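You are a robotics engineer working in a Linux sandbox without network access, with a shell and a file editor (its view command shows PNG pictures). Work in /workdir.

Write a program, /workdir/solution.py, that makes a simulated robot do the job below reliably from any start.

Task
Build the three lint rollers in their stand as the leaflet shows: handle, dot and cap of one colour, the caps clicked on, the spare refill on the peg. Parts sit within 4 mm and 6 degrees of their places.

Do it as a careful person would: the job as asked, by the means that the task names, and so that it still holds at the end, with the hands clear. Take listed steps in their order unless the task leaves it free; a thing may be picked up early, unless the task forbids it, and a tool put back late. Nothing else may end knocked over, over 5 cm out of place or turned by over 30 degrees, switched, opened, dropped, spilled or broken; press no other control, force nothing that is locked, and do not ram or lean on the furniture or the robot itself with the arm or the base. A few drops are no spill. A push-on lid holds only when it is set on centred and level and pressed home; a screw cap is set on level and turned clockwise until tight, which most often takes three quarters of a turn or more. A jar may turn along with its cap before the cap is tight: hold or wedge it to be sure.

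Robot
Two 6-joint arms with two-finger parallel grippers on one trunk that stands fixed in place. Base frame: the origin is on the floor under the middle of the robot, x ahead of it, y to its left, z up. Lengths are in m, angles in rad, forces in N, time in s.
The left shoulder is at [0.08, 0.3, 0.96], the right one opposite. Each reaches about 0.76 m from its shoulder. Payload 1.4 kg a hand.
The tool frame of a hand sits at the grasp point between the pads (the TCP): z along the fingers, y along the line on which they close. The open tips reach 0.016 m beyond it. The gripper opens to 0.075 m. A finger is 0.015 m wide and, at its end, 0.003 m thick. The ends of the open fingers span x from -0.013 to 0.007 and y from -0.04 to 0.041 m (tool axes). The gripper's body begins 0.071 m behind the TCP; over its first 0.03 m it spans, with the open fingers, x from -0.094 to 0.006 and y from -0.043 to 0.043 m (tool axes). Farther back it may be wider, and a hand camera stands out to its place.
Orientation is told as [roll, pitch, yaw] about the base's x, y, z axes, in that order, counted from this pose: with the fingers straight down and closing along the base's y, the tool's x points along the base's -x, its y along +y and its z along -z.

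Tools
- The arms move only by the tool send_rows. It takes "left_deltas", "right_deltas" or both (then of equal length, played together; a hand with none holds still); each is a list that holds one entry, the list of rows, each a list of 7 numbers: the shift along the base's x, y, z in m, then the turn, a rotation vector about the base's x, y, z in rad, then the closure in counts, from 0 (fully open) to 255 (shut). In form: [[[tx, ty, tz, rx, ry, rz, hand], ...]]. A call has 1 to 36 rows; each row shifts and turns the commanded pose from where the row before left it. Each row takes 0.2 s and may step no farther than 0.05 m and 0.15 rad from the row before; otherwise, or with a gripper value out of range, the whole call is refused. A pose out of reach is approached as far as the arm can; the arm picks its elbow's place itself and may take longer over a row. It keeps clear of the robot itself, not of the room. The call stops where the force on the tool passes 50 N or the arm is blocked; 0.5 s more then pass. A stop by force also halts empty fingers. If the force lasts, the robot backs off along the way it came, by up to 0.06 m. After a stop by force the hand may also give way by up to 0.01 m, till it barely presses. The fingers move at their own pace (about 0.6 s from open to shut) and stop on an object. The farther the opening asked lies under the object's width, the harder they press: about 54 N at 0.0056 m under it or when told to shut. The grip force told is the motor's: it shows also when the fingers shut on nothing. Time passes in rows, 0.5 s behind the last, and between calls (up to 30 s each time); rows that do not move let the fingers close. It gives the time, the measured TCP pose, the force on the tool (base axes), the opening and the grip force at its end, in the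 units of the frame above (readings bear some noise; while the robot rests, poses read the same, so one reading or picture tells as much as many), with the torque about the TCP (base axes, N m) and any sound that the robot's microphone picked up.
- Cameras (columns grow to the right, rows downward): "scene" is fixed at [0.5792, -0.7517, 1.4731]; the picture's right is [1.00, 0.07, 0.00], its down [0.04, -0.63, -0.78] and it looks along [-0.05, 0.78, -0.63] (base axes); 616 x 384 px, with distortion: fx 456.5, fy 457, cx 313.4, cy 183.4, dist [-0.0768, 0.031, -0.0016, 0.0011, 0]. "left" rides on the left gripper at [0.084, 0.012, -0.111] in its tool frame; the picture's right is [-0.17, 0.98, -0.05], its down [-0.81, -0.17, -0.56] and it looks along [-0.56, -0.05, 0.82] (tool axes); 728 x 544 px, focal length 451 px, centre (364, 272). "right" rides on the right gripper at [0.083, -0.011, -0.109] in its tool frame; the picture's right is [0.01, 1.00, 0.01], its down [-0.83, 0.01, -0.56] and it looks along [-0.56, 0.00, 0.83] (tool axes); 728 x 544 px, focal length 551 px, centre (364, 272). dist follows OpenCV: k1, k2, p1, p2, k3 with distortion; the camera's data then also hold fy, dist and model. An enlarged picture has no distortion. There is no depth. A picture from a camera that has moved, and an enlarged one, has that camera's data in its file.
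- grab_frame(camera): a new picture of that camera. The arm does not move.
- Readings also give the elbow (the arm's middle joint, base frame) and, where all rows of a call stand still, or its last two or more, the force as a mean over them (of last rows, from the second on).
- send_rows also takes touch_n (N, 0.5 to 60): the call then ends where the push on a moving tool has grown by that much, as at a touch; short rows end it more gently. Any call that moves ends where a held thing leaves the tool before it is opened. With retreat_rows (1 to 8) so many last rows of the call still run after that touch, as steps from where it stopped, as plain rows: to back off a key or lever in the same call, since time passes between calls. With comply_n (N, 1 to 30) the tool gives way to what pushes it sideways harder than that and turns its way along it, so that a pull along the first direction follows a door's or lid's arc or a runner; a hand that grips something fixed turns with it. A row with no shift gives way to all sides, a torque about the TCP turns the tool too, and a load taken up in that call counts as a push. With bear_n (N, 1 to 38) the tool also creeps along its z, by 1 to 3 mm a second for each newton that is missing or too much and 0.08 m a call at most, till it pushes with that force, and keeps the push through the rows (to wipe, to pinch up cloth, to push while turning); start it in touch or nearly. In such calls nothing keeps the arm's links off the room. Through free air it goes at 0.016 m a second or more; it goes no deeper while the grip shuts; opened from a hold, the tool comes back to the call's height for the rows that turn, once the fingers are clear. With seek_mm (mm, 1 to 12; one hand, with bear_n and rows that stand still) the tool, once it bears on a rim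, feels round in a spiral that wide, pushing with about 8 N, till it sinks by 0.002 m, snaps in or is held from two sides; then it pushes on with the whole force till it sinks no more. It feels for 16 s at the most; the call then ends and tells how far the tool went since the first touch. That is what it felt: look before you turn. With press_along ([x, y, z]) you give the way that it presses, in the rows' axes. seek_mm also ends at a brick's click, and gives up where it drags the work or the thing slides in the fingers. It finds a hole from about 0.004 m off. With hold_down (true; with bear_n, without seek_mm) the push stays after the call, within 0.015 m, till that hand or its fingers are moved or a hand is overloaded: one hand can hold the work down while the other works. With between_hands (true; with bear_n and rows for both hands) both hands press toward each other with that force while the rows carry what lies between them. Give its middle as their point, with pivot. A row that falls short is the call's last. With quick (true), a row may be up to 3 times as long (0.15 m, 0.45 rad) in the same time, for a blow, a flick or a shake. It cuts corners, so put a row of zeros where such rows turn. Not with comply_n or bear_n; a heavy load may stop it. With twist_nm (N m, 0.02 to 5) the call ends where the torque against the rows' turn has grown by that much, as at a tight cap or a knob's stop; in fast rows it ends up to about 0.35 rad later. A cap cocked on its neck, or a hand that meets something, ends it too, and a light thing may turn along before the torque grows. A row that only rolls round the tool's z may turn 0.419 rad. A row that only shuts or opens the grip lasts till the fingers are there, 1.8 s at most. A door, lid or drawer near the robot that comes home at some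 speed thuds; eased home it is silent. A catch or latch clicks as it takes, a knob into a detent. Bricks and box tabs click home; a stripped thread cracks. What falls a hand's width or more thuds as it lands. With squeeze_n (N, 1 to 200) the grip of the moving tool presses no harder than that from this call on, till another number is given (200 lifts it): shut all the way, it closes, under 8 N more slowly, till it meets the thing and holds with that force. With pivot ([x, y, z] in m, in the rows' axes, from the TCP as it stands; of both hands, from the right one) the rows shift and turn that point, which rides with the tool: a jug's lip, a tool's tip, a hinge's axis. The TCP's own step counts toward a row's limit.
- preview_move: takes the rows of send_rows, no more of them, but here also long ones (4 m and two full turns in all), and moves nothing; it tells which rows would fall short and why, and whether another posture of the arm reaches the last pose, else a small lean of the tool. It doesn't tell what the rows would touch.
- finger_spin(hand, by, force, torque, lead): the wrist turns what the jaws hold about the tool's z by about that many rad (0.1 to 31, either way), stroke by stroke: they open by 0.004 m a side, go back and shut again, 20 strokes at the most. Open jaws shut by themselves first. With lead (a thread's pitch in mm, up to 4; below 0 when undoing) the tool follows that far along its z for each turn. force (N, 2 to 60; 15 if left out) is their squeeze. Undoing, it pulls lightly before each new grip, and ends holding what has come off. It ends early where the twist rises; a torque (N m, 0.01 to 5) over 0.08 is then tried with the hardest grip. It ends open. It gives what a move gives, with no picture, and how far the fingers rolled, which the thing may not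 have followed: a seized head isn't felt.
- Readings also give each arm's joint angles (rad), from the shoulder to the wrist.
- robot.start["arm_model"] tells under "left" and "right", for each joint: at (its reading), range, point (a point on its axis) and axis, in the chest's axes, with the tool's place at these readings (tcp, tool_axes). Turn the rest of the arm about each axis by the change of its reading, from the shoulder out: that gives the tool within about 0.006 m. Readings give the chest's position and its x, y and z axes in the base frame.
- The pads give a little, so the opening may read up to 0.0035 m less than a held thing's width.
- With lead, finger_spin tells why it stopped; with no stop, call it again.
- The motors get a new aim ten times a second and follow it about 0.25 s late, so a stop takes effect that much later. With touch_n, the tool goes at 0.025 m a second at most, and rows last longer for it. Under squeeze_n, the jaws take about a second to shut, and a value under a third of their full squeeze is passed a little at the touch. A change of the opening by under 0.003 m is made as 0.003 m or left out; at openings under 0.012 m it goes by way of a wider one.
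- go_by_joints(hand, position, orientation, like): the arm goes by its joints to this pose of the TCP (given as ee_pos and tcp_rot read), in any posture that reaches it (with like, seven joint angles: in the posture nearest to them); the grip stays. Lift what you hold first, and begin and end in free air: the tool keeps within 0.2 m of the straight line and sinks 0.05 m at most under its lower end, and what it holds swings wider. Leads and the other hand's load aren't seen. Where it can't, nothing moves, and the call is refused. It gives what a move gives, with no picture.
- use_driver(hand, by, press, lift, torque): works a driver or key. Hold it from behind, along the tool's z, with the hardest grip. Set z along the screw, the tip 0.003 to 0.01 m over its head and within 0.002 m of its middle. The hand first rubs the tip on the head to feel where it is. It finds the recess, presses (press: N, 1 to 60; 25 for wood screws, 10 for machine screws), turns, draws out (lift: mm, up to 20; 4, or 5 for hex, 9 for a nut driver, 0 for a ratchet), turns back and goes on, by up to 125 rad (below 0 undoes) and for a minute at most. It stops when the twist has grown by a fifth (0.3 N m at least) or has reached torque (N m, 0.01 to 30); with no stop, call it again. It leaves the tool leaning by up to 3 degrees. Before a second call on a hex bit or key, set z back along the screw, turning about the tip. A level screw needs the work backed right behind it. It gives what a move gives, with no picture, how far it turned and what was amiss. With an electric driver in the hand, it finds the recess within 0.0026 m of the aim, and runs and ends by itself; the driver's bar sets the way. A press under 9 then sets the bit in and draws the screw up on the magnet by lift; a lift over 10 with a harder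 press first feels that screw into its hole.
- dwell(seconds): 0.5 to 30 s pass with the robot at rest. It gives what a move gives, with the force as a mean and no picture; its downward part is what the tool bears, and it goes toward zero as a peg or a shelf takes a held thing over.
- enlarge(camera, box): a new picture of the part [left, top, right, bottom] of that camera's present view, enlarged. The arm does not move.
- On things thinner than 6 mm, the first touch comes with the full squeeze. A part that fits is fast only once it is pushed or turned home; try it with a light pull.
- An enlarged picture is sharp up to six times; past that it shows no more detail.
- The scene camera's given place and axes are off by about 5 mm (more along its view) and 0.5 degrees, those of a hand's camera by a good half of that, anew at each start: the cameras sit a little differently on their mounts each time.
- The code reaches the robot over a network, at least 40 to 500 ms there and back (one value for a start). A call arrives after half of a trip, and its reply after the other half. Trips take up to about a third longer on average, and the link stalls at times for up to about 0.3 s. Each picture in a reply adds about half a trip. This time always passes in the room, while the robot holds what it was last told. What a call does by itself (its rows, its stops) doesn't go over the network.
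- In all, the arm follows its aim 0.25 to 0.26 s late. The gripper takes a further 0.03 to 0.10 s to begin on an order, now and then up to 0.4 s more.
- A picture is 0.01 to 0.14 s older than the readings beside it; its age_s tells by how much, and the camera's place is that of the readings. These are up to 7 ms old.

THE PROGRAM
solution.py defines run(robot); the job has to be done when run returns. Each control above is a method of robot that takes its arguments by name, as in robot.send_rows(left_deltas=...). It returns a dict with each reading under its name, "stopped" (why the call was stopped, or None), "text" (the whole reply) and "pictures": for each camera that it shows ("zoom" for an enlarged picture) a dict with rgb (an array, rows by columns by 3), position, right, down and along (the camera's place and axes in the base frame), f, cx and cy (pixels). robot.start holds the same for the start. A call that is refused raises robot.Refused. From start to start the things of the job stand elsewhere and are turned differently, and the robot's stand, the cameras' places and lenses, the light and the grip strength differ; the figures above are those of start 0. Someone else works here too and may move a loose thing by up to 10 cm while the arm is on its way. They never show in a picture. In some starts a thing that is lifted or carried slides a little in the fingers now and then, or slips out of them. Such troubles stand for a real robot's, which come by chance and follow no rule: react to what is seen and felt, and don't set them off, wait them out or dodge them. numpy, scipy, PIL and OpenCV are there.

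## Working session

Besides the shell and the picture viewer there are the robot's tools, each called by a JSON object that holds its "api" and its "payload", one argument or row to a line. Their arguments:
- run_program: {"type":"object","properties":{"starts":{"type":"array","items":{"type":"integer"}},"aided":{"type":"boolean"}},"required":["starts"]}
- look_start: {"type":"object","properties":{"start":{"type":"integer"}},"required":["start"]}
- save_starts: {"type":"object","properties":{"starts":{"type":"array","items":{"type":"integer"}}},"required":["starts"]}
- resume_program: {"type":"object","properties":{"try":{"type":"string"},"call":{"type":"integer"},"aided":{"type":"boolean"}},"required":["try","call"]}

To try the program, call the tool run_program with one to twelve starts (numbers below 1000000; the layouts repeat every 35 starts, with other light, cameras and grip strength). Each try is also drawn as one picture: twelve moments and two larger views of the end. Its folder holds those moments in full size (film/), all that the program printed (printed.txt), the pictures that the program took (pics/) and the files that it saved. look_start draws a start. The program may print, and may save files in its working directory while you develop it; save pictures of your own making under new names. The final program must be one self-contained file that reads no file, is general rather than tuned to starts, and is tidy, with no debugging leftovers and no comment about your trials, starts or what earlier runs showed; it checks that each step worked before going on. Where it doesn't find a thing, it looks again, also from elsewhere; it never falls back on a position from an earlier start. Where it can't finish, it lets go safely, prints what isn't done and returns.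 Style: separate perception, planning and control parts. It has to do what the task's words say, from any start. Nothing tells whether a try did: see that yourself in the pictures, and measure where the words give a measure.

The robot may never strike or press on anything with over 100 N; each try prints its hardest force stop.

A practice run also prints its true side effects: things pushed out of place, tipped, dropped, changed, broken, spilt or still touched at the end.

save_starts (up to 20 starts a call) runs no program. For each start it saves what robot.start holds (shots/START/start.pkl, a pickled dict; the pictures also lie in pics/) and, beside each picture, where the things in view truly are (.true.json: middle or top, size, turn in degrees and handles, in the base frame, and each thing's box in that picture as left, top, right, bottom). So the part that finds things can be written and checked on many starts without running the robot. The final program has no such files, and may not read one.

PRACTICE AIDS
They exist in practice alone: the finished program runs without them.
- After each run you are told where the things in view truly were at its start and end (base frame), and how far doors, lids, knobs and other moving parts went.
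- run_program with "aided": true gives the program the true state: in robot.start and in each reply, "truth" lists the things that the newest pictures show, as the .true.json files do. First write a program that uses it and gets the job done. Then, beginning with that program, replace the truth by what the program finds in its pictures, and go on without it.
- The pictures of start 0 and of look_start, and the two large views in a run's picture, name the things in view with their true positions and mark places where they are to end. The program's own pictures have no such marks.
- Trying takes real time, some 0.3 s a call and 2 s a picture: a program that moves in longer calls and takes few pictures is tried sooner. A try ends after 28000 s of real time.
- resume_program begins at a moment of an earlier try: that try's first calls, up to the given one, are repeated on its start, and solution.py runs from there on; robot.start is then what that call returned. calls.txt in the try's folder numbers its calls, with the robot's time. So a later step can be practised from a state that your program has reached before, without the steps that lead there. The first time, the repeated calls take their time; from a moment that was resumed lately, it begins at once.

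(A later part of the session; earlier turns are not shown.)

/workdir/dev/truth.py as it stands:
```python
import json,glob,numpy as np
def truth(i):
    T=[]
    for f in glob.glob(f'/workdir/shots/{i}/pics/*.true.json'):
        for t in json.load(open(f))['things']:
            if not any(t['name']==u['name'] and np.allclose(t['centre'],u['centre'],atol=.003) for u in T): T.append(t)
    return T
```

{"api": "run_program", "payload": {
  "starts": [288,292,295,296,298,300,301,303,305,306,308,311]
}}

```text
start 288: the program ran to its end; ended at 1740 s after 558 calls; force stops 0; side effects: none; picture: runs/032_start288/film.png
truly, at the start (base frame, m): orange roller handle middle [0.423, 0.172, 0.773], turned -89.0 degrees; roller drum middle [0.511, -0.345, 0.796], turned -149.0 degrees; lint refill middle [0.55, -0.175, 0.796], turned 174.0 degrees; teal roller handle middle [0.422, 0.243, 0.773], turned -89.0 degrees; roller drum middle [0.565, -0.252, 0.796], turned -40.0 degrees; lint refill middle [0.409, -0.295, 0.796], turned 69.0 degrees; blue roller handle middle [0.43, 0.329, 0.771], turned -77.0 degrees; roller drum middle [0.315, -0.195, 0.796], turned -87.0 degrees; lint refill middle [0.499, -0.244, 0.796], turned -123.0 degrees; lint refill middle [0.427, -0.222, 0.796], turned 127.0 degrees; orange end cap middle [0.357, 0.099, 0.757], turned 25.0 degrees; teal end cap middle [0.571, -0.031, 0.757], turned 104.0 degrees; blue end cap middle [0.383, -0.04, 0.757], turned -132.0 degrees; folded blue t-shirt middle [0.429, -0.494, 0.772]; folded blue t-shirt middle [0.424, -0.488, 0.753]; roller parts board middle [0.446, -0.002, 0.758], turned -89.0 degrees
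truly, at the end (base frame, m): orange roller handle middle [0.477, 0.097, 0.859], turned -74.0 degrees; lint refill middle [0.476, 0.097, 0.902], turned -112.0 degrees; teal roller handle middle [0.478, 0.032, 0.859], turned -92.0 degrees; lint refill middle [0.481, -0.101, 0.807], turned 83.0 degrees; blue roller handle middle [0.48, -0.035, 0.859], turned -113.0 degrees; lint refill middle [0.48, -0.035, 0.902], turned -71.0 degrees; lint refill middle [0.479, 0.031, 0.902], turned 118.0 degrees; orange end cap middle [0.477, 0.097, 0.958], turned -27.0 degrees; teal end cap middle [0.478, 0.031, 0.958], turned 74.0 degrees; blue end cap middle [0.48, -0.035, 0.958], turned -125.0 degrees; label middle [0.448, 0.483, 0.819], turned -89.0 degrees; folded blue t-shirt middle [0.429, -0.494, 0.772]; folded blue t-shirt middle [0.424, -0.488, 0.753]; label feeder middle [0.503, 0.484, 0.781], turned -89.0 degrees
the left arm stopped (stopped in row 8 (left hand): the held thing left the tool; the commanded pose is now the measured one)
the left refill: the refill slipped out of the fingers
the left arm stopped (stopped in row 9 (left hand): the held thing left the tool; the commanded pose is now the measured one)
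the middle refill: the refill slipped out of the fingers
All parts are in their places.

start 292: the program ran to its end; ended at 1750 s after 539 calls; force stops 0; side effects: none; picture: runs/032_start292/film.png
truly, at the start (base frame, m): orange roller handle middle [0.527, 0.087, 0.778], turned -91.0 degrees; roller drum middle [0.652, -0.378, 0.801], turned 33.0 degrees; lint refill middle [0.419, -0.376, 0.801], turned 60.0 degrees; teal roller handle middle [0.529, 0.161, 0.778], turned -91.0 degrees; roller drum middle [0.442, -0.262, 0.801], turned -50.0 degrees; lint refill middle [0.552, -0.288, 0.801], turned -123.0 degrees; blue roller handle middle [0.53, 0.235, 0.778], turned -91.0 degrees; roller drum middle [0.497, -0.378, 0.801], turned -160.0 degrees; lint refill middle [0.589, -0.358, 0.801], turned -33.0 degrees; lint refill middle [0.542, -0.442, 0.801], turned -52.0 degrees; orange end cap middle [0.654, -0.139, 0.76], turned -22.0 degrees; teal end cap middle [0.481, -0.097, 0.76], turned 12.0 degrees; blue end cap middle [0.493, -0.016, 0.76], turned 22.0 degrees; folded blue t-shirt middle [0.559, -0.6, 0.775]; folded blue t-shirt middle [0.552, -0.594, 0.756]; label middle [0.564, 0.388, 0.822], turned -91.0 degrees
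truly, at the end (base frame, m): orange roller handle middle [0.582, 0.007, 0.867], turned -66.0 degrees; lint refill middle [0.579, -0.2, 0.813], turned 59.0 degrees; teal roller handle middle [0.58, -0.062, 0.867], turned -74.0 degrees; lint refill middle [0.578, -0.132, 0.912], turned -109.0 degrees; blue roller handle middle [0.579, -0.132, 0.867], turned -111.0 degrees; lint refill middle [0.579, -0.061, 0.912], turned -33.0 degrees; lint refill middle [0.582, 0.005, 0.912], turned -23.0 degrees; orange end cap middle [0.582, 0.007, 0.971], turned 31.0 degrees; teal end cap middle [0.58, -0.062, 0.971], turned 52.0 degrees; blue end cap middle [0.579, -0.132, 0.971], turned 14.0 degrees; label middle [0.564, 0.388, 0.822], turned -91.0 degrees; label feeder middle [0.619, 0.387, 0.784], turned -91.0 degrees; roller stand middle [0.575, -0.097, 0.78], turned -91.0 degrees; roller parts board middle [0.545, -0.096, 0.762], turned -91.0 degrees
the middle cap: the fingers missed the cap
the middle cap: no longer in place: cap
All parts are in their places.

start 295: the program ran to its end; ended at 1616 s after 469 calls; force stops 0; side effects: none; picture: runs/032_start295/film.png
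truly, at the start (base frame, m): orange roller handle middle [0.485, 0.241, 0.765], turned -84.0 degrees; roller drum middle [0.605, -0.345, 0.789], turned -125.0 degrees; lint refill middle [0.475, -0.234, 0.789], turned 93.0 degrees; teal roller handle middle [0.492, 0.168, 0.765], turned -84.0 degrees; roller drum middle [0.732, -0.257, 0.783], turned -1.0 degrees; lint refill middle [0.531, -0.279, 0.789], turned -126.0 degrees; blue roller handle middle [0.477, 0.314, 0.765], turned -84.0 degrees; roller drum middle [0.668, -0.327, 0.789], turned 97.0 degrees; lint refill middle [0.58, -0.236, 0.789], turned 39.0 degrees; lint refill middle [0.482, -0.342, 0.789], turned -23.0 degrees; orange end cap middle [0.714, -0.147, 0.745], turned 89.0 degrees; teal end cap middle [0.448, -0.026, 0.748], turned -152.0 degrees; blue end cap middle [0.448, 0.06, 0.748], turned -96.0 degrees; label middle [0.491, 0.473, 0.809], turned -84.0 degrees; folded blue t-shirt middle [0.632, -0.511, 0.763]; folded blue t-shirt middle [0.624, -0.508, 0.743]
truly, at the end (base frame, m): orange roller handle middle [0.555, 0.095, 0.854], turned -79.0 degrees; lint refill middle [0.555, 0.095, 0.899], turned 131.0 degrees; teal roller handle middle [0.563, 0.027, 0.854], turned -72.0 degrees; roller drum middle [0.555, 0.095, 0.899], turned 70.0 degrees; lint refill middle [0.564, 0.027, 0.899], turned -139.0 degrees; blue roller handle middle [0.57, -0.042, 0.854], turned -122.0 degrees; lint refill middle [0.571, -0.041, 0.899], turned 61.0 degrees; lint refill middle [0.578, -0.109, 0.801], turned 81.0 degrees; orange end cap middle [0.738, -0.078, 0.742], turned 89.0 degrees; teal end cap middle [0.563, 0.027, 0.957], turned -144.0 degrees; blue end cap middle [0.57, -0.042, 0.957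], turned -105.0 degrees; label middle [0.491, 0.473, 0.809], turned -84.0 degrees; label feeder middle [0.546, 0.478, 0.771], turned -84.0 degrees
no longer in place: cap
the left cap: no way was found to bring its part there
the left cap: no way was found to bring its part there
the left cap: no way was found to bring its part there
Not done: the left cap

start 296: the program ran to its end; ended at 1689 s after 517 calls; force stops 0; side effects: none; picture: runs/032_start296/film.png
truly, at the start (base frame, m): orange roller handle middle [0.557, 0.147, 0.766], turned -95.0 degrees; roller drum middle [0.406, -0.262, 0.789], turned 114.0 degrees; lint refill middle [0.661, -0.332, 0.789], turned -33.0 degrees; teal roller handle middle [0.551, 0.075, 0.766], turned -95.0 degrees; roller drum middle [0.411, -0.414, 0.789], turned -10.0 degrees; lint refill middle [0.537, -0.284, 0.789], turned 122.0 degrees; blue roller handle middle [0.563, 0.218, 0.766], turned -95.0 degrees; roller drum middle [0.603, -0.291, 0.789], turned 120.0 degrees; lint refill middle [0.499, -0.377, 0.789], turned -90.0 degrees; lint refill middle [0.573, -0.371, 0.789], turned 164.0 degrees; orange end cap middle [0.465, -0.094, 0.749], turned 71.0 degrees; teal end cap middle [0.461, -0.009, 0.749], turned -12.0 degrees; blue end cap middle [0.45, -0.205, 0.749], turned -72.0 degrees; folded blue t-shirt middle [0.505, -0.607, 0.765]; folded blue t-shirt middle [0.501, -0.599, 0.745]; dispatch carton front flap middle [0.319, -0.805, 0.721], turned to 6.0 degrees (shut -90.0, open 60.0)
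truly, at the end (base frame, m): orange roller handle middle [0.597, -0.005, 0.853], turned -109.0 degrees; lint refill middle [0.598, -0.005, 0.896], turned -39.0 degrees; teal roller handle middle [0.592, -0.072, 0.853], turned -66.0 degrees; roller drum middle [0.591, -0.072, 0.896], turned -43.0 degrees; lint refill middle [0.587, -0.138, 0.896], turned 120.0 degrees; blue roller handle middle [0.587, -0.138, 0.853], turned -114.0 degrees; lint refill middle [0.581, -0.205, 0.801], turned -59.0 degrees; lint refill middle [0.59, -0.072, 0.896], turned -162.0 degrees; orange end cap middle [0.597, -0.005, 0.953], turned 109.0 degrees; teal end cap middle [0.592, -0.072, 0.953], turned -14.0 degrees; blue end cap middle [0.587, -0.138, 0.953], turned -110.0 degrees; label middle [0.607, 0.38, 0.811], turned -95.0 degrees
truly, parts that move: dispatch carton front flap turns from -90 (shut) to 60 (open) degrees: 6 at the start, 6 to 6 on the way, 6 at the end
All parts are in their places.

start 298: the program ran to its end; ended at 1457 s after 480 calls; force stops 0; side effects: none; picture: runs/032_start298/film.png
truly, at the start (base frame, m): orange roller handle middle [0.424, 0.219, 0.765], turned -87.0 degrees; roller drum middle [0.347, -0.24, 0.788], turned 66.0 degrees; lint refill middle [0.418, -0.336, 0.788], turned -165.0 degrees; teal roller handle middle [0.428, 0.149, 0.765], turned -87.0 degrees; roller drum middle [0.641, -0.372, 0.782], turned 56.0 degrees; lint refill middle [0.367, -0.37, 0.788], turned -29.0 degrees; blue roller handle middle [0.421, 0.29, 0.765], turned -87.0 degrees; roller drum middle [0.495, -0.332, 0.788], turned -174.0 degrees; lint refill middle [0.632, -0.217, 0.785], turned -123.0 degrees; lint refill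 middle [0.446, -0.245, 0.788], turned -20.0 degrees; orange end cap middle [0.327, -0.148, 0.748], turned -162.0 degrees; teal end cap middle [0.36, 0.089, 0.748], turned -156.0 degrees; blue end cap middle [0.404, -0.022, 0.748], turned 15.0 degrees; folded blue t-shirt middle [0.512, -0.519, 0.764]; label middle [0.443, 0.461, 0.811], turned -87.0 degrees; folded blue t-shirt middle [0.505, -0.514, 0.745]
truly, at the end (base frame, m): orange roller handle middle [0.484, 0.076, 0.85], turned -166.0 degrees; lint refill middle [0.492, -0.055, 0.893], turned -179.0 degrees; teal roller handle middle [0.488, 0.01, 0.85], turned -92.0 degrees; lint refill middle [0.495, -0.122, 0.799], turned -15.0 degrees; blue roller handle middle [0.491, -0.055, 0.85], turned -128.0 degrees; lint refill middle [0.483, 0.075, 0.893], turned -110.0 degrees; lint refill middle [0.487, 0.01, 0.893], turned 4.0 degrees; orange end cap middle [0.484, 0.076, 0.949], turned -132.0 degrees; teal end cap middle [0.488, 0.01, 0.949], turned -179.0 degrees; blue end cap middle [0.491, -0.055, 0.949], turned 13.0 degrees; label middle [0.443, 0.461, 0.811], turned -87.0 degrees; label feeder middle [0.498, 0.463, 0.773], turned -87.0 degrees; folded blue t-shirt middle [0.512, -0.519, 0.764]; folded blue t-shirt middle [0.505, -0.514, 0.745]
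All parts are in their places.

start 300: the program ran to its end; ended at 1602 s after 492 calls; force stops 0; side effects: none; picture: runs/032_start300/film.png
truly, at the start (base frame, m): orange roller handle middle [0.519, 0.264, 0.773], turned -93.0 degrees; roller drum middle [0.402, -0.316, 0.797], turned 122.0 degrees; lint refill middle [0.43, -0.229, 0.797], turned 17.0 degrees; teal roller handle middle [0.515, 0.19, 0.773], turned -93.0 degrees; roller drum middle [0.542, -0.248, 0.797], turned 91.0 degrees; lint refill middle [0.6, -0.178, 0.797], turned -125.0 degrees; blue roller handle middle [0.522, 0.338, 0.773], turned -93.0 degrees; roller drum middle [0.638, -0.228, 0.797], turned -73.0 degrees; lint refill middle [0.569, -0.327, 0.797], turned -142.0 degrees; lint refill middle [0.681, -0.366, 0.794], turned -5.0 degrees; orange end cap middle [0.457, 0.01, 0.756], turned -64.0 degrees; teal end cap middle [0.42, 0.097, 0.756], turned 171.0 degrees; blue end cap middle [0.428, -0.145, 0.756], turned 0.0 degrees; folded blue t-shirt middle [0.52, -0.482, 0.771]; folded blue t-shirt middle [0.515, -0.476, 0.751]; roller parts board middle [0.526, 0.006, 0.758], turned -93.0 degrees
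truly, at the end (base frame, m): orange roller handle middle [0.566, 0.108, 0.863], turned -71.0 degrees; lint refill middle [0.565, 0.108, 0.908], turned 54.0 degrees; teal roller handle middle [0.563, 0.039, 0.863], turned -71.0 degrees; lint refill middle [0.562, 0.04, 0.908], turned -104.0 degrees; blue roller handle middle [0.56, -0.03, 0.863], turned -91.0 degrees; lint refill middle [0.557, -0.098, 0.809], turned -97.0 degrees; lint refill middle [0.561, -0.03, 0.908], turned 25.0 degrees; orange end cap middle [0.566, 0.108, 0.966], turned -49.0 degrees; teal end cap middle [0.563, 0.039, 0.966], turned 133.0 degrees; blue end cap middle [0.56, -0.03, 0.966], turned 15.0 degrees; label middle [0.561, 0.49, 0.817], turned -93.0 degrees; folded blue t-shirt middle [0.52, -0.482, 0.771]; folded blue t-shirt middle [0.515, -0.476, 0.751]; label feeder middle [0.616, 0.487, 0.779], turned -93.0 degrees
All parts are in their places.

start 301: the program ran to its end; ended at 1584 s after 501 calls; force stops 0; side effects: none; picture: runs/032_start301/film.png
truly, at the start (base frame, m): orange roller handle middle [0.47, 0.131, 0.773], turned -101.0 degrees; roller drum middle [0.543, -0.413, 0.798], turned -118.0 degrees; lint refill middle [0.322, -0.309, 0.798], turned -95.0 degrees; teal roller handle middle [0.46, 0.067, 0.775], turned -96.0 degrees; roller drum middle [0.602, -0.408, 0.793], turned 34.0 degrees; lint refill middle [0.523, -0.337, 0.798], turned -76.0 degrees; blue roller handle middle [0.475, 0.211, 0.775], turned -96.0 degrees; roller drum middle [0.43, -0.286, 0.798], turned -51.0 degrees; lint refill middle [0.299, -0.428, 0.798], turned 133.0 degrees; lint refill middle [0.45, -0.429, 0.798], turned -166.0 degrees;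 orange end cap middle [0.385, -0.047, 0.758], turned -54.0 degrees; teal end cap middle [0.573, -0.216, 0.758], turned 154.0 degrees; blue end cap middle [0.387, -0.116, 0.758], turned -86.0 degrees; folded blue t-shirt middle [0.414, -0.597, 0.774]; folded blue t-shirt middle [0.408, -0.591, 0.754]; roller parts board middle [0.461, -0.113, 0.76], turned -96.0 degrees
truly, at the end (base frame, m): orange roller handle middle [0.505, -0.016, 0.862], turned -78.0 degrees; lint refill middle [0.505, -0.016, 0.907], turned -63.0 degrees; teal roller handle middle [0.498, -0.083, 0.862], turned -112.0 degrees; lint refill middle [0.497, -0.083, 0.907], turned -38.0 degrees; blue roller handle middle [0.491, -0.15, 0.862], turned -126.0 degrees; lint refill middle [0.485, -0.217, 0.81], turned -64.0 degrees; lint refill middle [0.49, -0.15, 0.907], turned -89.0 degrees; orange end cap middle [0.505, -0.016, 0.964], turned -39.0 degrees; teal end cap middle [0.498, -0.083, 0.964], turned -174.0 degrees; blue end cap middle [0.491, -0.15, 0.964], turned -79.0 degrees; label middle [0.523, 0.368, 0.82], turned -96.0 degrees; label feeder middle [0.578, 0.362, 0.782], turned -96.0 degrees; roller stand middle [0.49, -0.116, 0.777], turned -96.0 degrees; roller parts board middle [0.461, -0.113, 0.76], turned -96.0 degrees; folded blue t-shirt middle [0.414, -0.597, 0.774]; folded blue t-shirt middle [0.408, -0.591, 0.754]
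All parts are in their places.

start 303: the program ran to its end; ended at 1703 s after 510 calls; force stops 0; side effects: none; picture: runs/032_start303/film.png
truly, at the start (base frame, m): orange roller handle middle [0.465, 0.283, 0.759], turned -96.0 degrees; roller drum middle [0.539, -0.287, 0.782], turned 33.0 degrees; lint refill middle [0.306, -0.306, 0.782], turned -9.0 degrees; teal roller handle middle [0.45, 0.146, 0.759], turned -96.0 degrees; roller drum middle [0.65, -0.226, 0.748], turned 94.0 degrees; lint refill middle [0.375, -0.262, 0.782], turned 27.0 degrees; blue roller handle middle [0.457, 0.214, 0.759], turned -96.0 degrees; roller drum middle [0.498, -0.35, 0.782], turned 54.0 degrees; lint refill middle [0.461, -0.269, 0.782], turned 8.0 degrees; lint refill middle [0.583, -0.402, 0.776], turned -79.0 degrees; orange end cap middle [0.352, -0.151, 0.743], turned -119.0 degrees; teal end cap middle [0.406, 0.057, 0.743], turned -158.0 degrees; blue end cap middle [0.384, -0.027, 0.743], turned -48.0 degrees; folded blue t-shirt middle [0.375, -0.513, 0.759]; folded blue t-shirt middle [0.372, -0.505, 0.74]; label middle [0.513, 0.455, 0.806], turned -96.0 degrees
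truly, at the end (base frame, m): orange roller handle middle [0.493, 0.067, 0.843], turned -80.0 degrees; lint refill middle [0.48, -0.062, 0.885], turned 22.0 degrees; teal roller handle middle [0.487, 0.002, 0.843], turned -88.0 degrees; lint refill middle [0.487, 0.001, 0.885], turned 49.0 degrees; blue roller handle middle [0.48, -0.062, 0.843], turned -113.0 degrees; lint refill middle [0.473, -0.126, 0.793], turned 54.0 degrees; lint refill middle [0.494, 0.067, 0.885], turned -21.0 degrees; orange end cap middle [0.493, 0.067, 0.94], turned -97.0 degrees; teal end cap middle [0.487, 0.002, 0.94], turned -158.0 degrees; blue end cap middle [0.48, -0.062, 0.94], turned -56.0 degrees; label middle [0.513, 0.455, 0.806], turned -96.0 degrees; folded blue t-shirt middle [0.375, -0.513, 0.759]; folded blue t-shirt middle [0.372, -0.505, 0.74]; label feeder middle [0.568, 0.449, 0.768], turned -96.0 degrees
All parts are in their places.

start 305: the program ran to its end; ended at 1509 s after 483 calls; force stops 0; side effects: none; picture: runs/032_start305/film.png
truly, at the start (base frame, m): orange roller handle middle [0.414, 0.199, 0.766], turned -87.0 degrees; roller drum middle [0.498, -0.357, 0.789], turned 14.0 degrees; lint refill middle [0.328, -0.378, 0.789], turned -124.0 degrees; teal roller handle middle [0.409, 0.269, 0.766], turned -87.0 degrees; roller drum middle [0.581, -0.262, 0.789], turned 1.0 degrees; lint refill middle [0.408, -0.368, 0.789], turned 15.0 degrees; blue roller handle middle [0.418, 0.129, 0.766], turned -87.0 degrees; roller drum middle [0.364, -0.249, 0.789], turned -61.0 degrees; lint refill middle [0.443, -0.257, 0.789], turned 79.0 degrees; lint refill middle [0.639, -0.39, 0.783], turned 175.0 degrees; orange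 end cap middle [0.345, -0.066, 0.75], turned -82.0 degrees; teal end cap middle [0.384, -0.139, 0.75], turned -108.0 degrees; blue end cap middle [0.388, 0.023, 0.75], turned 173.0 degrees; label middle [0.429, 0.444, 0.812], turned -87.0 degrees; folded blue t-shirt middle [0.448, -0.537, 0.766]; roller parts board middle [0.448, -0.041, 0.752], turned -87.0 degrees
truly, at the end (base frame, m): orange roller handle middle [0.474, 0.058, 0.85], turned -81.0 degrees; lint refill middle [0.485, -0.137, 0.8], turned -101.0 degrees; teal roller handle middle [0.478, -0.007, 0.85], turned -91.0 degrees; lint refill middle [0.483, -0.071, 0.893], turned 120.0 degrees; blue roller handle middle [0.482, -0.072, 0.85], turned -102.0 degrees; lint refill middle [0.476, -0.006, 0.893], turned 95.0 degrees; lint refill middle [0.474, 0.058, 0.893], turned -133.0 degrees; orange end cap middle [0.474, 0.058, 0.948], turned -68.0 degrees; teal end cap middle [0.478, -0.007, 0.948], turned -100.0 degrees; blue end cap middle [0.482, -0.072, 0.948], turned 165.0 degrees; label middle [0.429, 0.444, 0.812], turned -87.0 degrees; label feeder middle [0.484, 0.447, 0.774], turned -87.0 degrees; folded blue t-shirt middle [0.448, -0.537, 0.766]; folded blue t-shirt middle [0.441, -0.534, 0.746]; roller stand middle [0.475, -0.039, 0.768], turned -87.0 degrees; roller parts board middle [0.448, -0.041, 0.752], turned -87.0 degrees
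All parts are in their places.

start 306: the program ran to its end; ended at 1595 s after 541 calls; force stops 0; side effects: none; picture: runs/032_start306/film.png
truly, at the start (base frame, m): orange roller handle middle [0.494, 0.109, 0.768], turned -96.0 degrees; roller drum middle [0.331, -0.4, 0.792], turned 117.0 degrees; lint refill middle [0.416, -0.421, 0.792], turned 172.0 degrees; teal roller handle middle [0.486, 0.035, 0.768], turned -96.0 degrees; roller drum middle [0.461, -0.392, 0.792], turned 26.0 degrees; lint refill middle [0.594, -0.469, 0.792], turned 160.0 degrees; blue roller handle middle [0.503, 0.182, 0.768], turned -96.0 degrees; roller drum middle [0.508, -0.409, 0.792], turned 13.0 degrees; lint refill middle [0.605, -0.408, 0.792], turned -19.0 degrees; lint refill middle [0.48, -0.465, 0.792], turned 12.0 degrees; orange end cap middle [0.42, -0.052, 0.75], turned 61.0 degrees; teal end cap middle [0.603, -0.166, 0.75], turned 118.0 degrees; blue end cap middle [0.443, -0.118, 0.75], turned -83.0 degrees; folded blue t-shirt middle [0.439, -0.659, 0.766]; roller parts board middle [0.486, -0.149, 0.752], turned -96.0 degrees; folded blue t-shirt middle [0.434, -0.652, 0.746]
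truly, at the end (base frame, m): orange roller handle middle [0.532, -0.05, 0.857], turned -86.0 degrees; lint refill middle [0.508, -0.256, 0.804], turned -78.0 degrees; teal roller handle middle [0.524, -0.118, 0.857], turned -81.0 degrees; lint refill middle [0.516, -0.186, 0.902], turned -152.0 degrees; blue roller handle middle [0.517, -0.187, 0.857], turned -112.0 degrees; lint refill middle [0.524, -0.118, 0.902], turned 44.0 degrees; lint refill middle [0.532, -0.05, 0.902], turned 79.0 degrees; orange end cap middle [0.532, -0.05, 0.961], turned 76.0 degrees; teal end cap middle [0.524, -0.119, 0.961], turned 138.0 degrees; blue end cap middle [0.517, -0.187, 0.961], turned -76.0 degrees; label middle [0.551, 0.332, 0.812], turned -96.0 degrees; roller stand middle [0.516, -0.152, 0.77], turned -96.0 degrees; label feeder middle [0.606, 0.326, 0.774], turned -96.0 degrees; roller parts board middle [0.486, -0.149, 0.752], turned -96.0 degrees
the cap is not seen between the fingers
no longer in place: cap
All parts are in their places.

start 308: the program ran to its end; ended at 1806 s after 560 calls; force stops 0; side effects: none; picture: runs/032_start308/film.png
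truly, at the start (base frame, m): orange roller handle middle [0.51, 0.288, 0.764], turned -97.0 degrees; roller drum middle [0.418, -0.29, 0.787], turned -11.0 degrees; lint refill middle [0.541, -0.273, 0.787], turned 147.0 degrees; teal roller handle middle [0.492, 0.148, 0.764], turned -97.0 degrees; roller drum middle [0.308, -0.425, 0.75], turned 166.0 degrees; lint refill middle [0.419, -0.352, 0.787], turned 31.0 degrees; blue roller handle middle [0.501, 0.218, 0.764], turned -97.0 degrees; roller drum middle [0.659, -0.384, 0.75], turned 87.0 degrees; lint refill middle [0.598, -0.325, 0.787], turned 85.0 degrees; lint refill middle [0.556, -0.206, 0.787], turned 179.0 degrees; orange end cap middle [0.393, -0.017, 0.747], turned 64.0 degrees; teal end cap middle [0.338, -0.177, 0.747], turned 163.0 degrees; blue end cap middle [0.414, 0.072, 0.747], turned -75.0 degrees; folded blue t-shirt middle [0.498, -0.52, 0.763]; folded blue t-shirt middle [0.492, -0.515, 0.743]; roller parts board middle [0.491, -0.028, 0.749], turned -97.0 degrees
truly, at the end (base frame, m): orange roller handle middle [0.534, 0.067, 0.849], turned -82.0 degrees; lint refill middle [0.519, -0.063, 0.892], turned 168.0 degrees; teal roller handle middle [0.527, 0.001, 0.849], turned -85.0 degrees; lint refill middle [0.512, -0.129, 0.798], turned 164.0 degrees; blue roller handle middle [0.519, -0.064, 0.849], turned -89.0 degrees; lint refill middle [0.534, 0.066, 0.892], turned 129.0 degrees; lint refill middle [0.528, 0.001, 0.892], turned -120.0 degrees; orange end cap middle [0.534, 0.067, 0.948], turned 138.0 degrees; teal end cap middle [0.527, 0.001, 0.948], turned -167.0 degrees; blue end cap middle [0.519, -0.064, 0.948], turned -90.0 degrees; label middle [0.561, 0.452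, 0.809], turned -97.0 degrees; folded blue t-shirt middle [0.498, -0.52, 0.763]; folded blue t-shirt middle [0.492, -0.515, 0.743]; label feeder middle [0.615, 0.446, 0.771], turned -97.0 degrees
truly, parts that move: dispatch carton right flap turns from -90 (shut) to 60 (open) degrees: 5 at the start, 5 to 5 on the way, 5 at the end
the right arm stopped (stopped in row 6 (right hand): the held thing left the tool; the commanded pose is now the measured one)
the spare refill: the refill slipped out of the fingers
All parts are in their places.

start 311: the program ran to its end; ended at 1603 s after 524 calls; force stops 0; side effects: none; picture: runs/032_start311/film.png
truly, at the start (base frame, m): orange roller handle middle [0.505, 0.189, 0.77], turned -96.0 degrees; roller drum middle [0.674, -0.421, 0.755], turned 76.0 degrees; lint refill middle [0.337, -0.313, 0.794], turned -7.0 degrees; teal roller handle middle [0.498, 0.115, 0.77], turned -96.0 degrees; roller drum middle [0.398, -0.25, 0.794], turned -121.0 degrees; lint refill middle [0.372, -0.39, 0.794], turned -52.0 degrees; blue roller handle middle [0.513, 0.263, 0.77], turned -96.0 degrees; roller drum middle [0.468, -0.28, 0.794], turned -66.0 degrees; lint refill middle [0.416, -0.337, 0.794], turned -177.0 degrees; lint refill middle [0.585, -0.295, 0.794], turned -171.0 degrees; orange end cap middle [0.425, 0.031, 0.752], turned 128.0 degrees; teal end cap middle [0.615, -0.206, 0.752], turned 131.0 degrees; blue end cap middle [0.425, -0.047, 0.752], turned -58.0 degrees; folded blue t-shirt middle [0.427, -0.565, 0.767]; folded blue t-shirt middle [0.422, -0.558, 0.747]; roller parts board middle [0.499, -0.07, 0.754], turned -96.0 degrees
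truly, at the end (base frame, m): orange roller handle middle [0.545, 0.03, 0.86], turned -101.0 degrees; lint refill middle [0.545, 0.03, 0.905], turned 31.0 degrees; teal roller handle middle [0.538, -0.04, 0.86], turned -104.0 degrees; lint refill middle [0.522, -0.178, 0.806], turned 97.0 degrees; blue roller handle middle [0.53, -0.109, 0.86], turned -140.0 degrees; lint refill middle [0.53, -0.109, 0.905], turned -80.0 degrees; lint refill middle [0.536, -0.04, 0.905], turned -134.0 degrees; orange end cap middle [0.545, 0.03, 0.964], turned 128.0 degrees; teal end cap middle [0.538, -0.04, 0.964], turned -176.0 degrees; blue end cap middle [0.53, -0.109, 0.964], turned -58.0 degrees; label middle [0.56, 0.411, 0.813], turned -96.0 degrees; folded blue t-shirt middle [0.427, -0.565, 0.767]; folded blue t-shirt middle [0.422, -0.558, 0.747]; label feeder middle [0.615, 0.405, 0.775], turned -96.0 degrees; roller stand middle [0.529, -0.073, 0.772], turned -96.0 degrees
All parts are in their places.
```

```bash
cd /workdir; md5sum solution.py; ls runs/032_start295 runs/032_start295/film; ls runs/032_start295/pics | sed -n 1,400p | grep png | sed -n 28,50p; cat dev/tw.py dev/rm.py
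```

```text
87cb33d230972b161959d45d626d119b  solution.py
runs/032_start295:
calls.txt
film
film.png
pics
printed.txt
solution.py

runs/032_start295/film:
00_0s.png
01_52s.png
02_95s.png
03_149s.png
04_246s.png
05_368s.png
06_573s.png
07_791s.png
08_1032s.png
09_1215s.png
10_1431s.png
11_1616s.png
076_left.png
079_left.png
081_zoom.png
082_zoom.png
083_zoom.png
088_zoom.png
089_right.png
092_right.png
095_right.png
097_right.png
101_right.png
103_right.png
106_right.png
108_zoom.png
112_zoom.png
113_left.png
115_left.png
117_left.png
122_left.png
127_left.png
129_right.png
132_right.png
134_right.png
"""worlds from truth"""
import sys,pickle; sys.path.insert(0,'/workdir/dev')
from sol import *
from truth import truth
np.set_printoptions(suppress=True,precision=4,linewidth=200)
def kind_of(n):
    for k in('handle','drum','refill','cap'):
        if k in n: return k
def true_pose(t):
    y=t.get('yaw',0)*DEG; tl=t.get('tilt',0)*DEG
    return pose(t['centre'],rotation(y*Z)@rotation(-tl*X))
def true_stand(T):
    H=sorted([t for t in T if 'handle' in t['name']],key=lambda t:t['centre'][1]); s=H[0]['size'][2]/.2
    for t in T:
        if t['name']=='roller stand': return pose([*t['centre'][:2],t['foot_top_z'][0]],rotation((t['yaw']+90)*DEG*Z)),s
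    k=int(np.argmin([abs(t['tilt']-90) for t in H])); R=rotation((H[k]['yaw']+90)*DEG*Z)
    return pose(H[k]['centre']-R@[-.049,.178+.072*k,.025]*s,R),s
def true_world(i):
    st=pickle.load(open(f'/workdir/shots/{i}/start.pkl','rb')); w=World(st); T=truth(i)
    P,w.scale=true_stand(T); w.stand=w.add('stand',P,spread(1,1)); w.board=P; w.searching=False
    for t in T:
        k=kind_of(t['name'])
        if k: w.add(k,true_pose(t),spread(1,1)).colour=t['name'].split()[0] if k in('handle','cap') else None
    return w
"""map of take costs with the rollers standing"""
from tw import *
import time
i=int(sys.argv[1]); kind=sys.argv[2]
w=true_world(i); b=w.carried(None,kind)[0]
w.bodies=[w.stand,b]
rollers = np.array([(x, y, 0, 222, 23) for x, y, _ in SOCKETS]) * MM * w.scale
S=surroundings(w,[b]); S2=Solids(S.items).add_hull(w.stand.pose,rollers)
ys=np.arange(.12,-.26,-.03); print(i,kind,w.stand.pose[:2,3].round(2)); print('    ',' '.join(f'{y*100:4.0f}' for y in ys))
for x in np.arange(.18,.05,-.03):
    o=[]
    for y in ys:
        P=w.board@pose((x,y,b.shape.top*w.scale)); T=plan_takes(w,b,resting_station(b,P),w.arms.values(),S2)
        o.append(f'{min(t.cost for t in T):4.1f}' if T else '   -')
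    print(f'{x*100:4.0f}',' '.join(o),flush=True)
```

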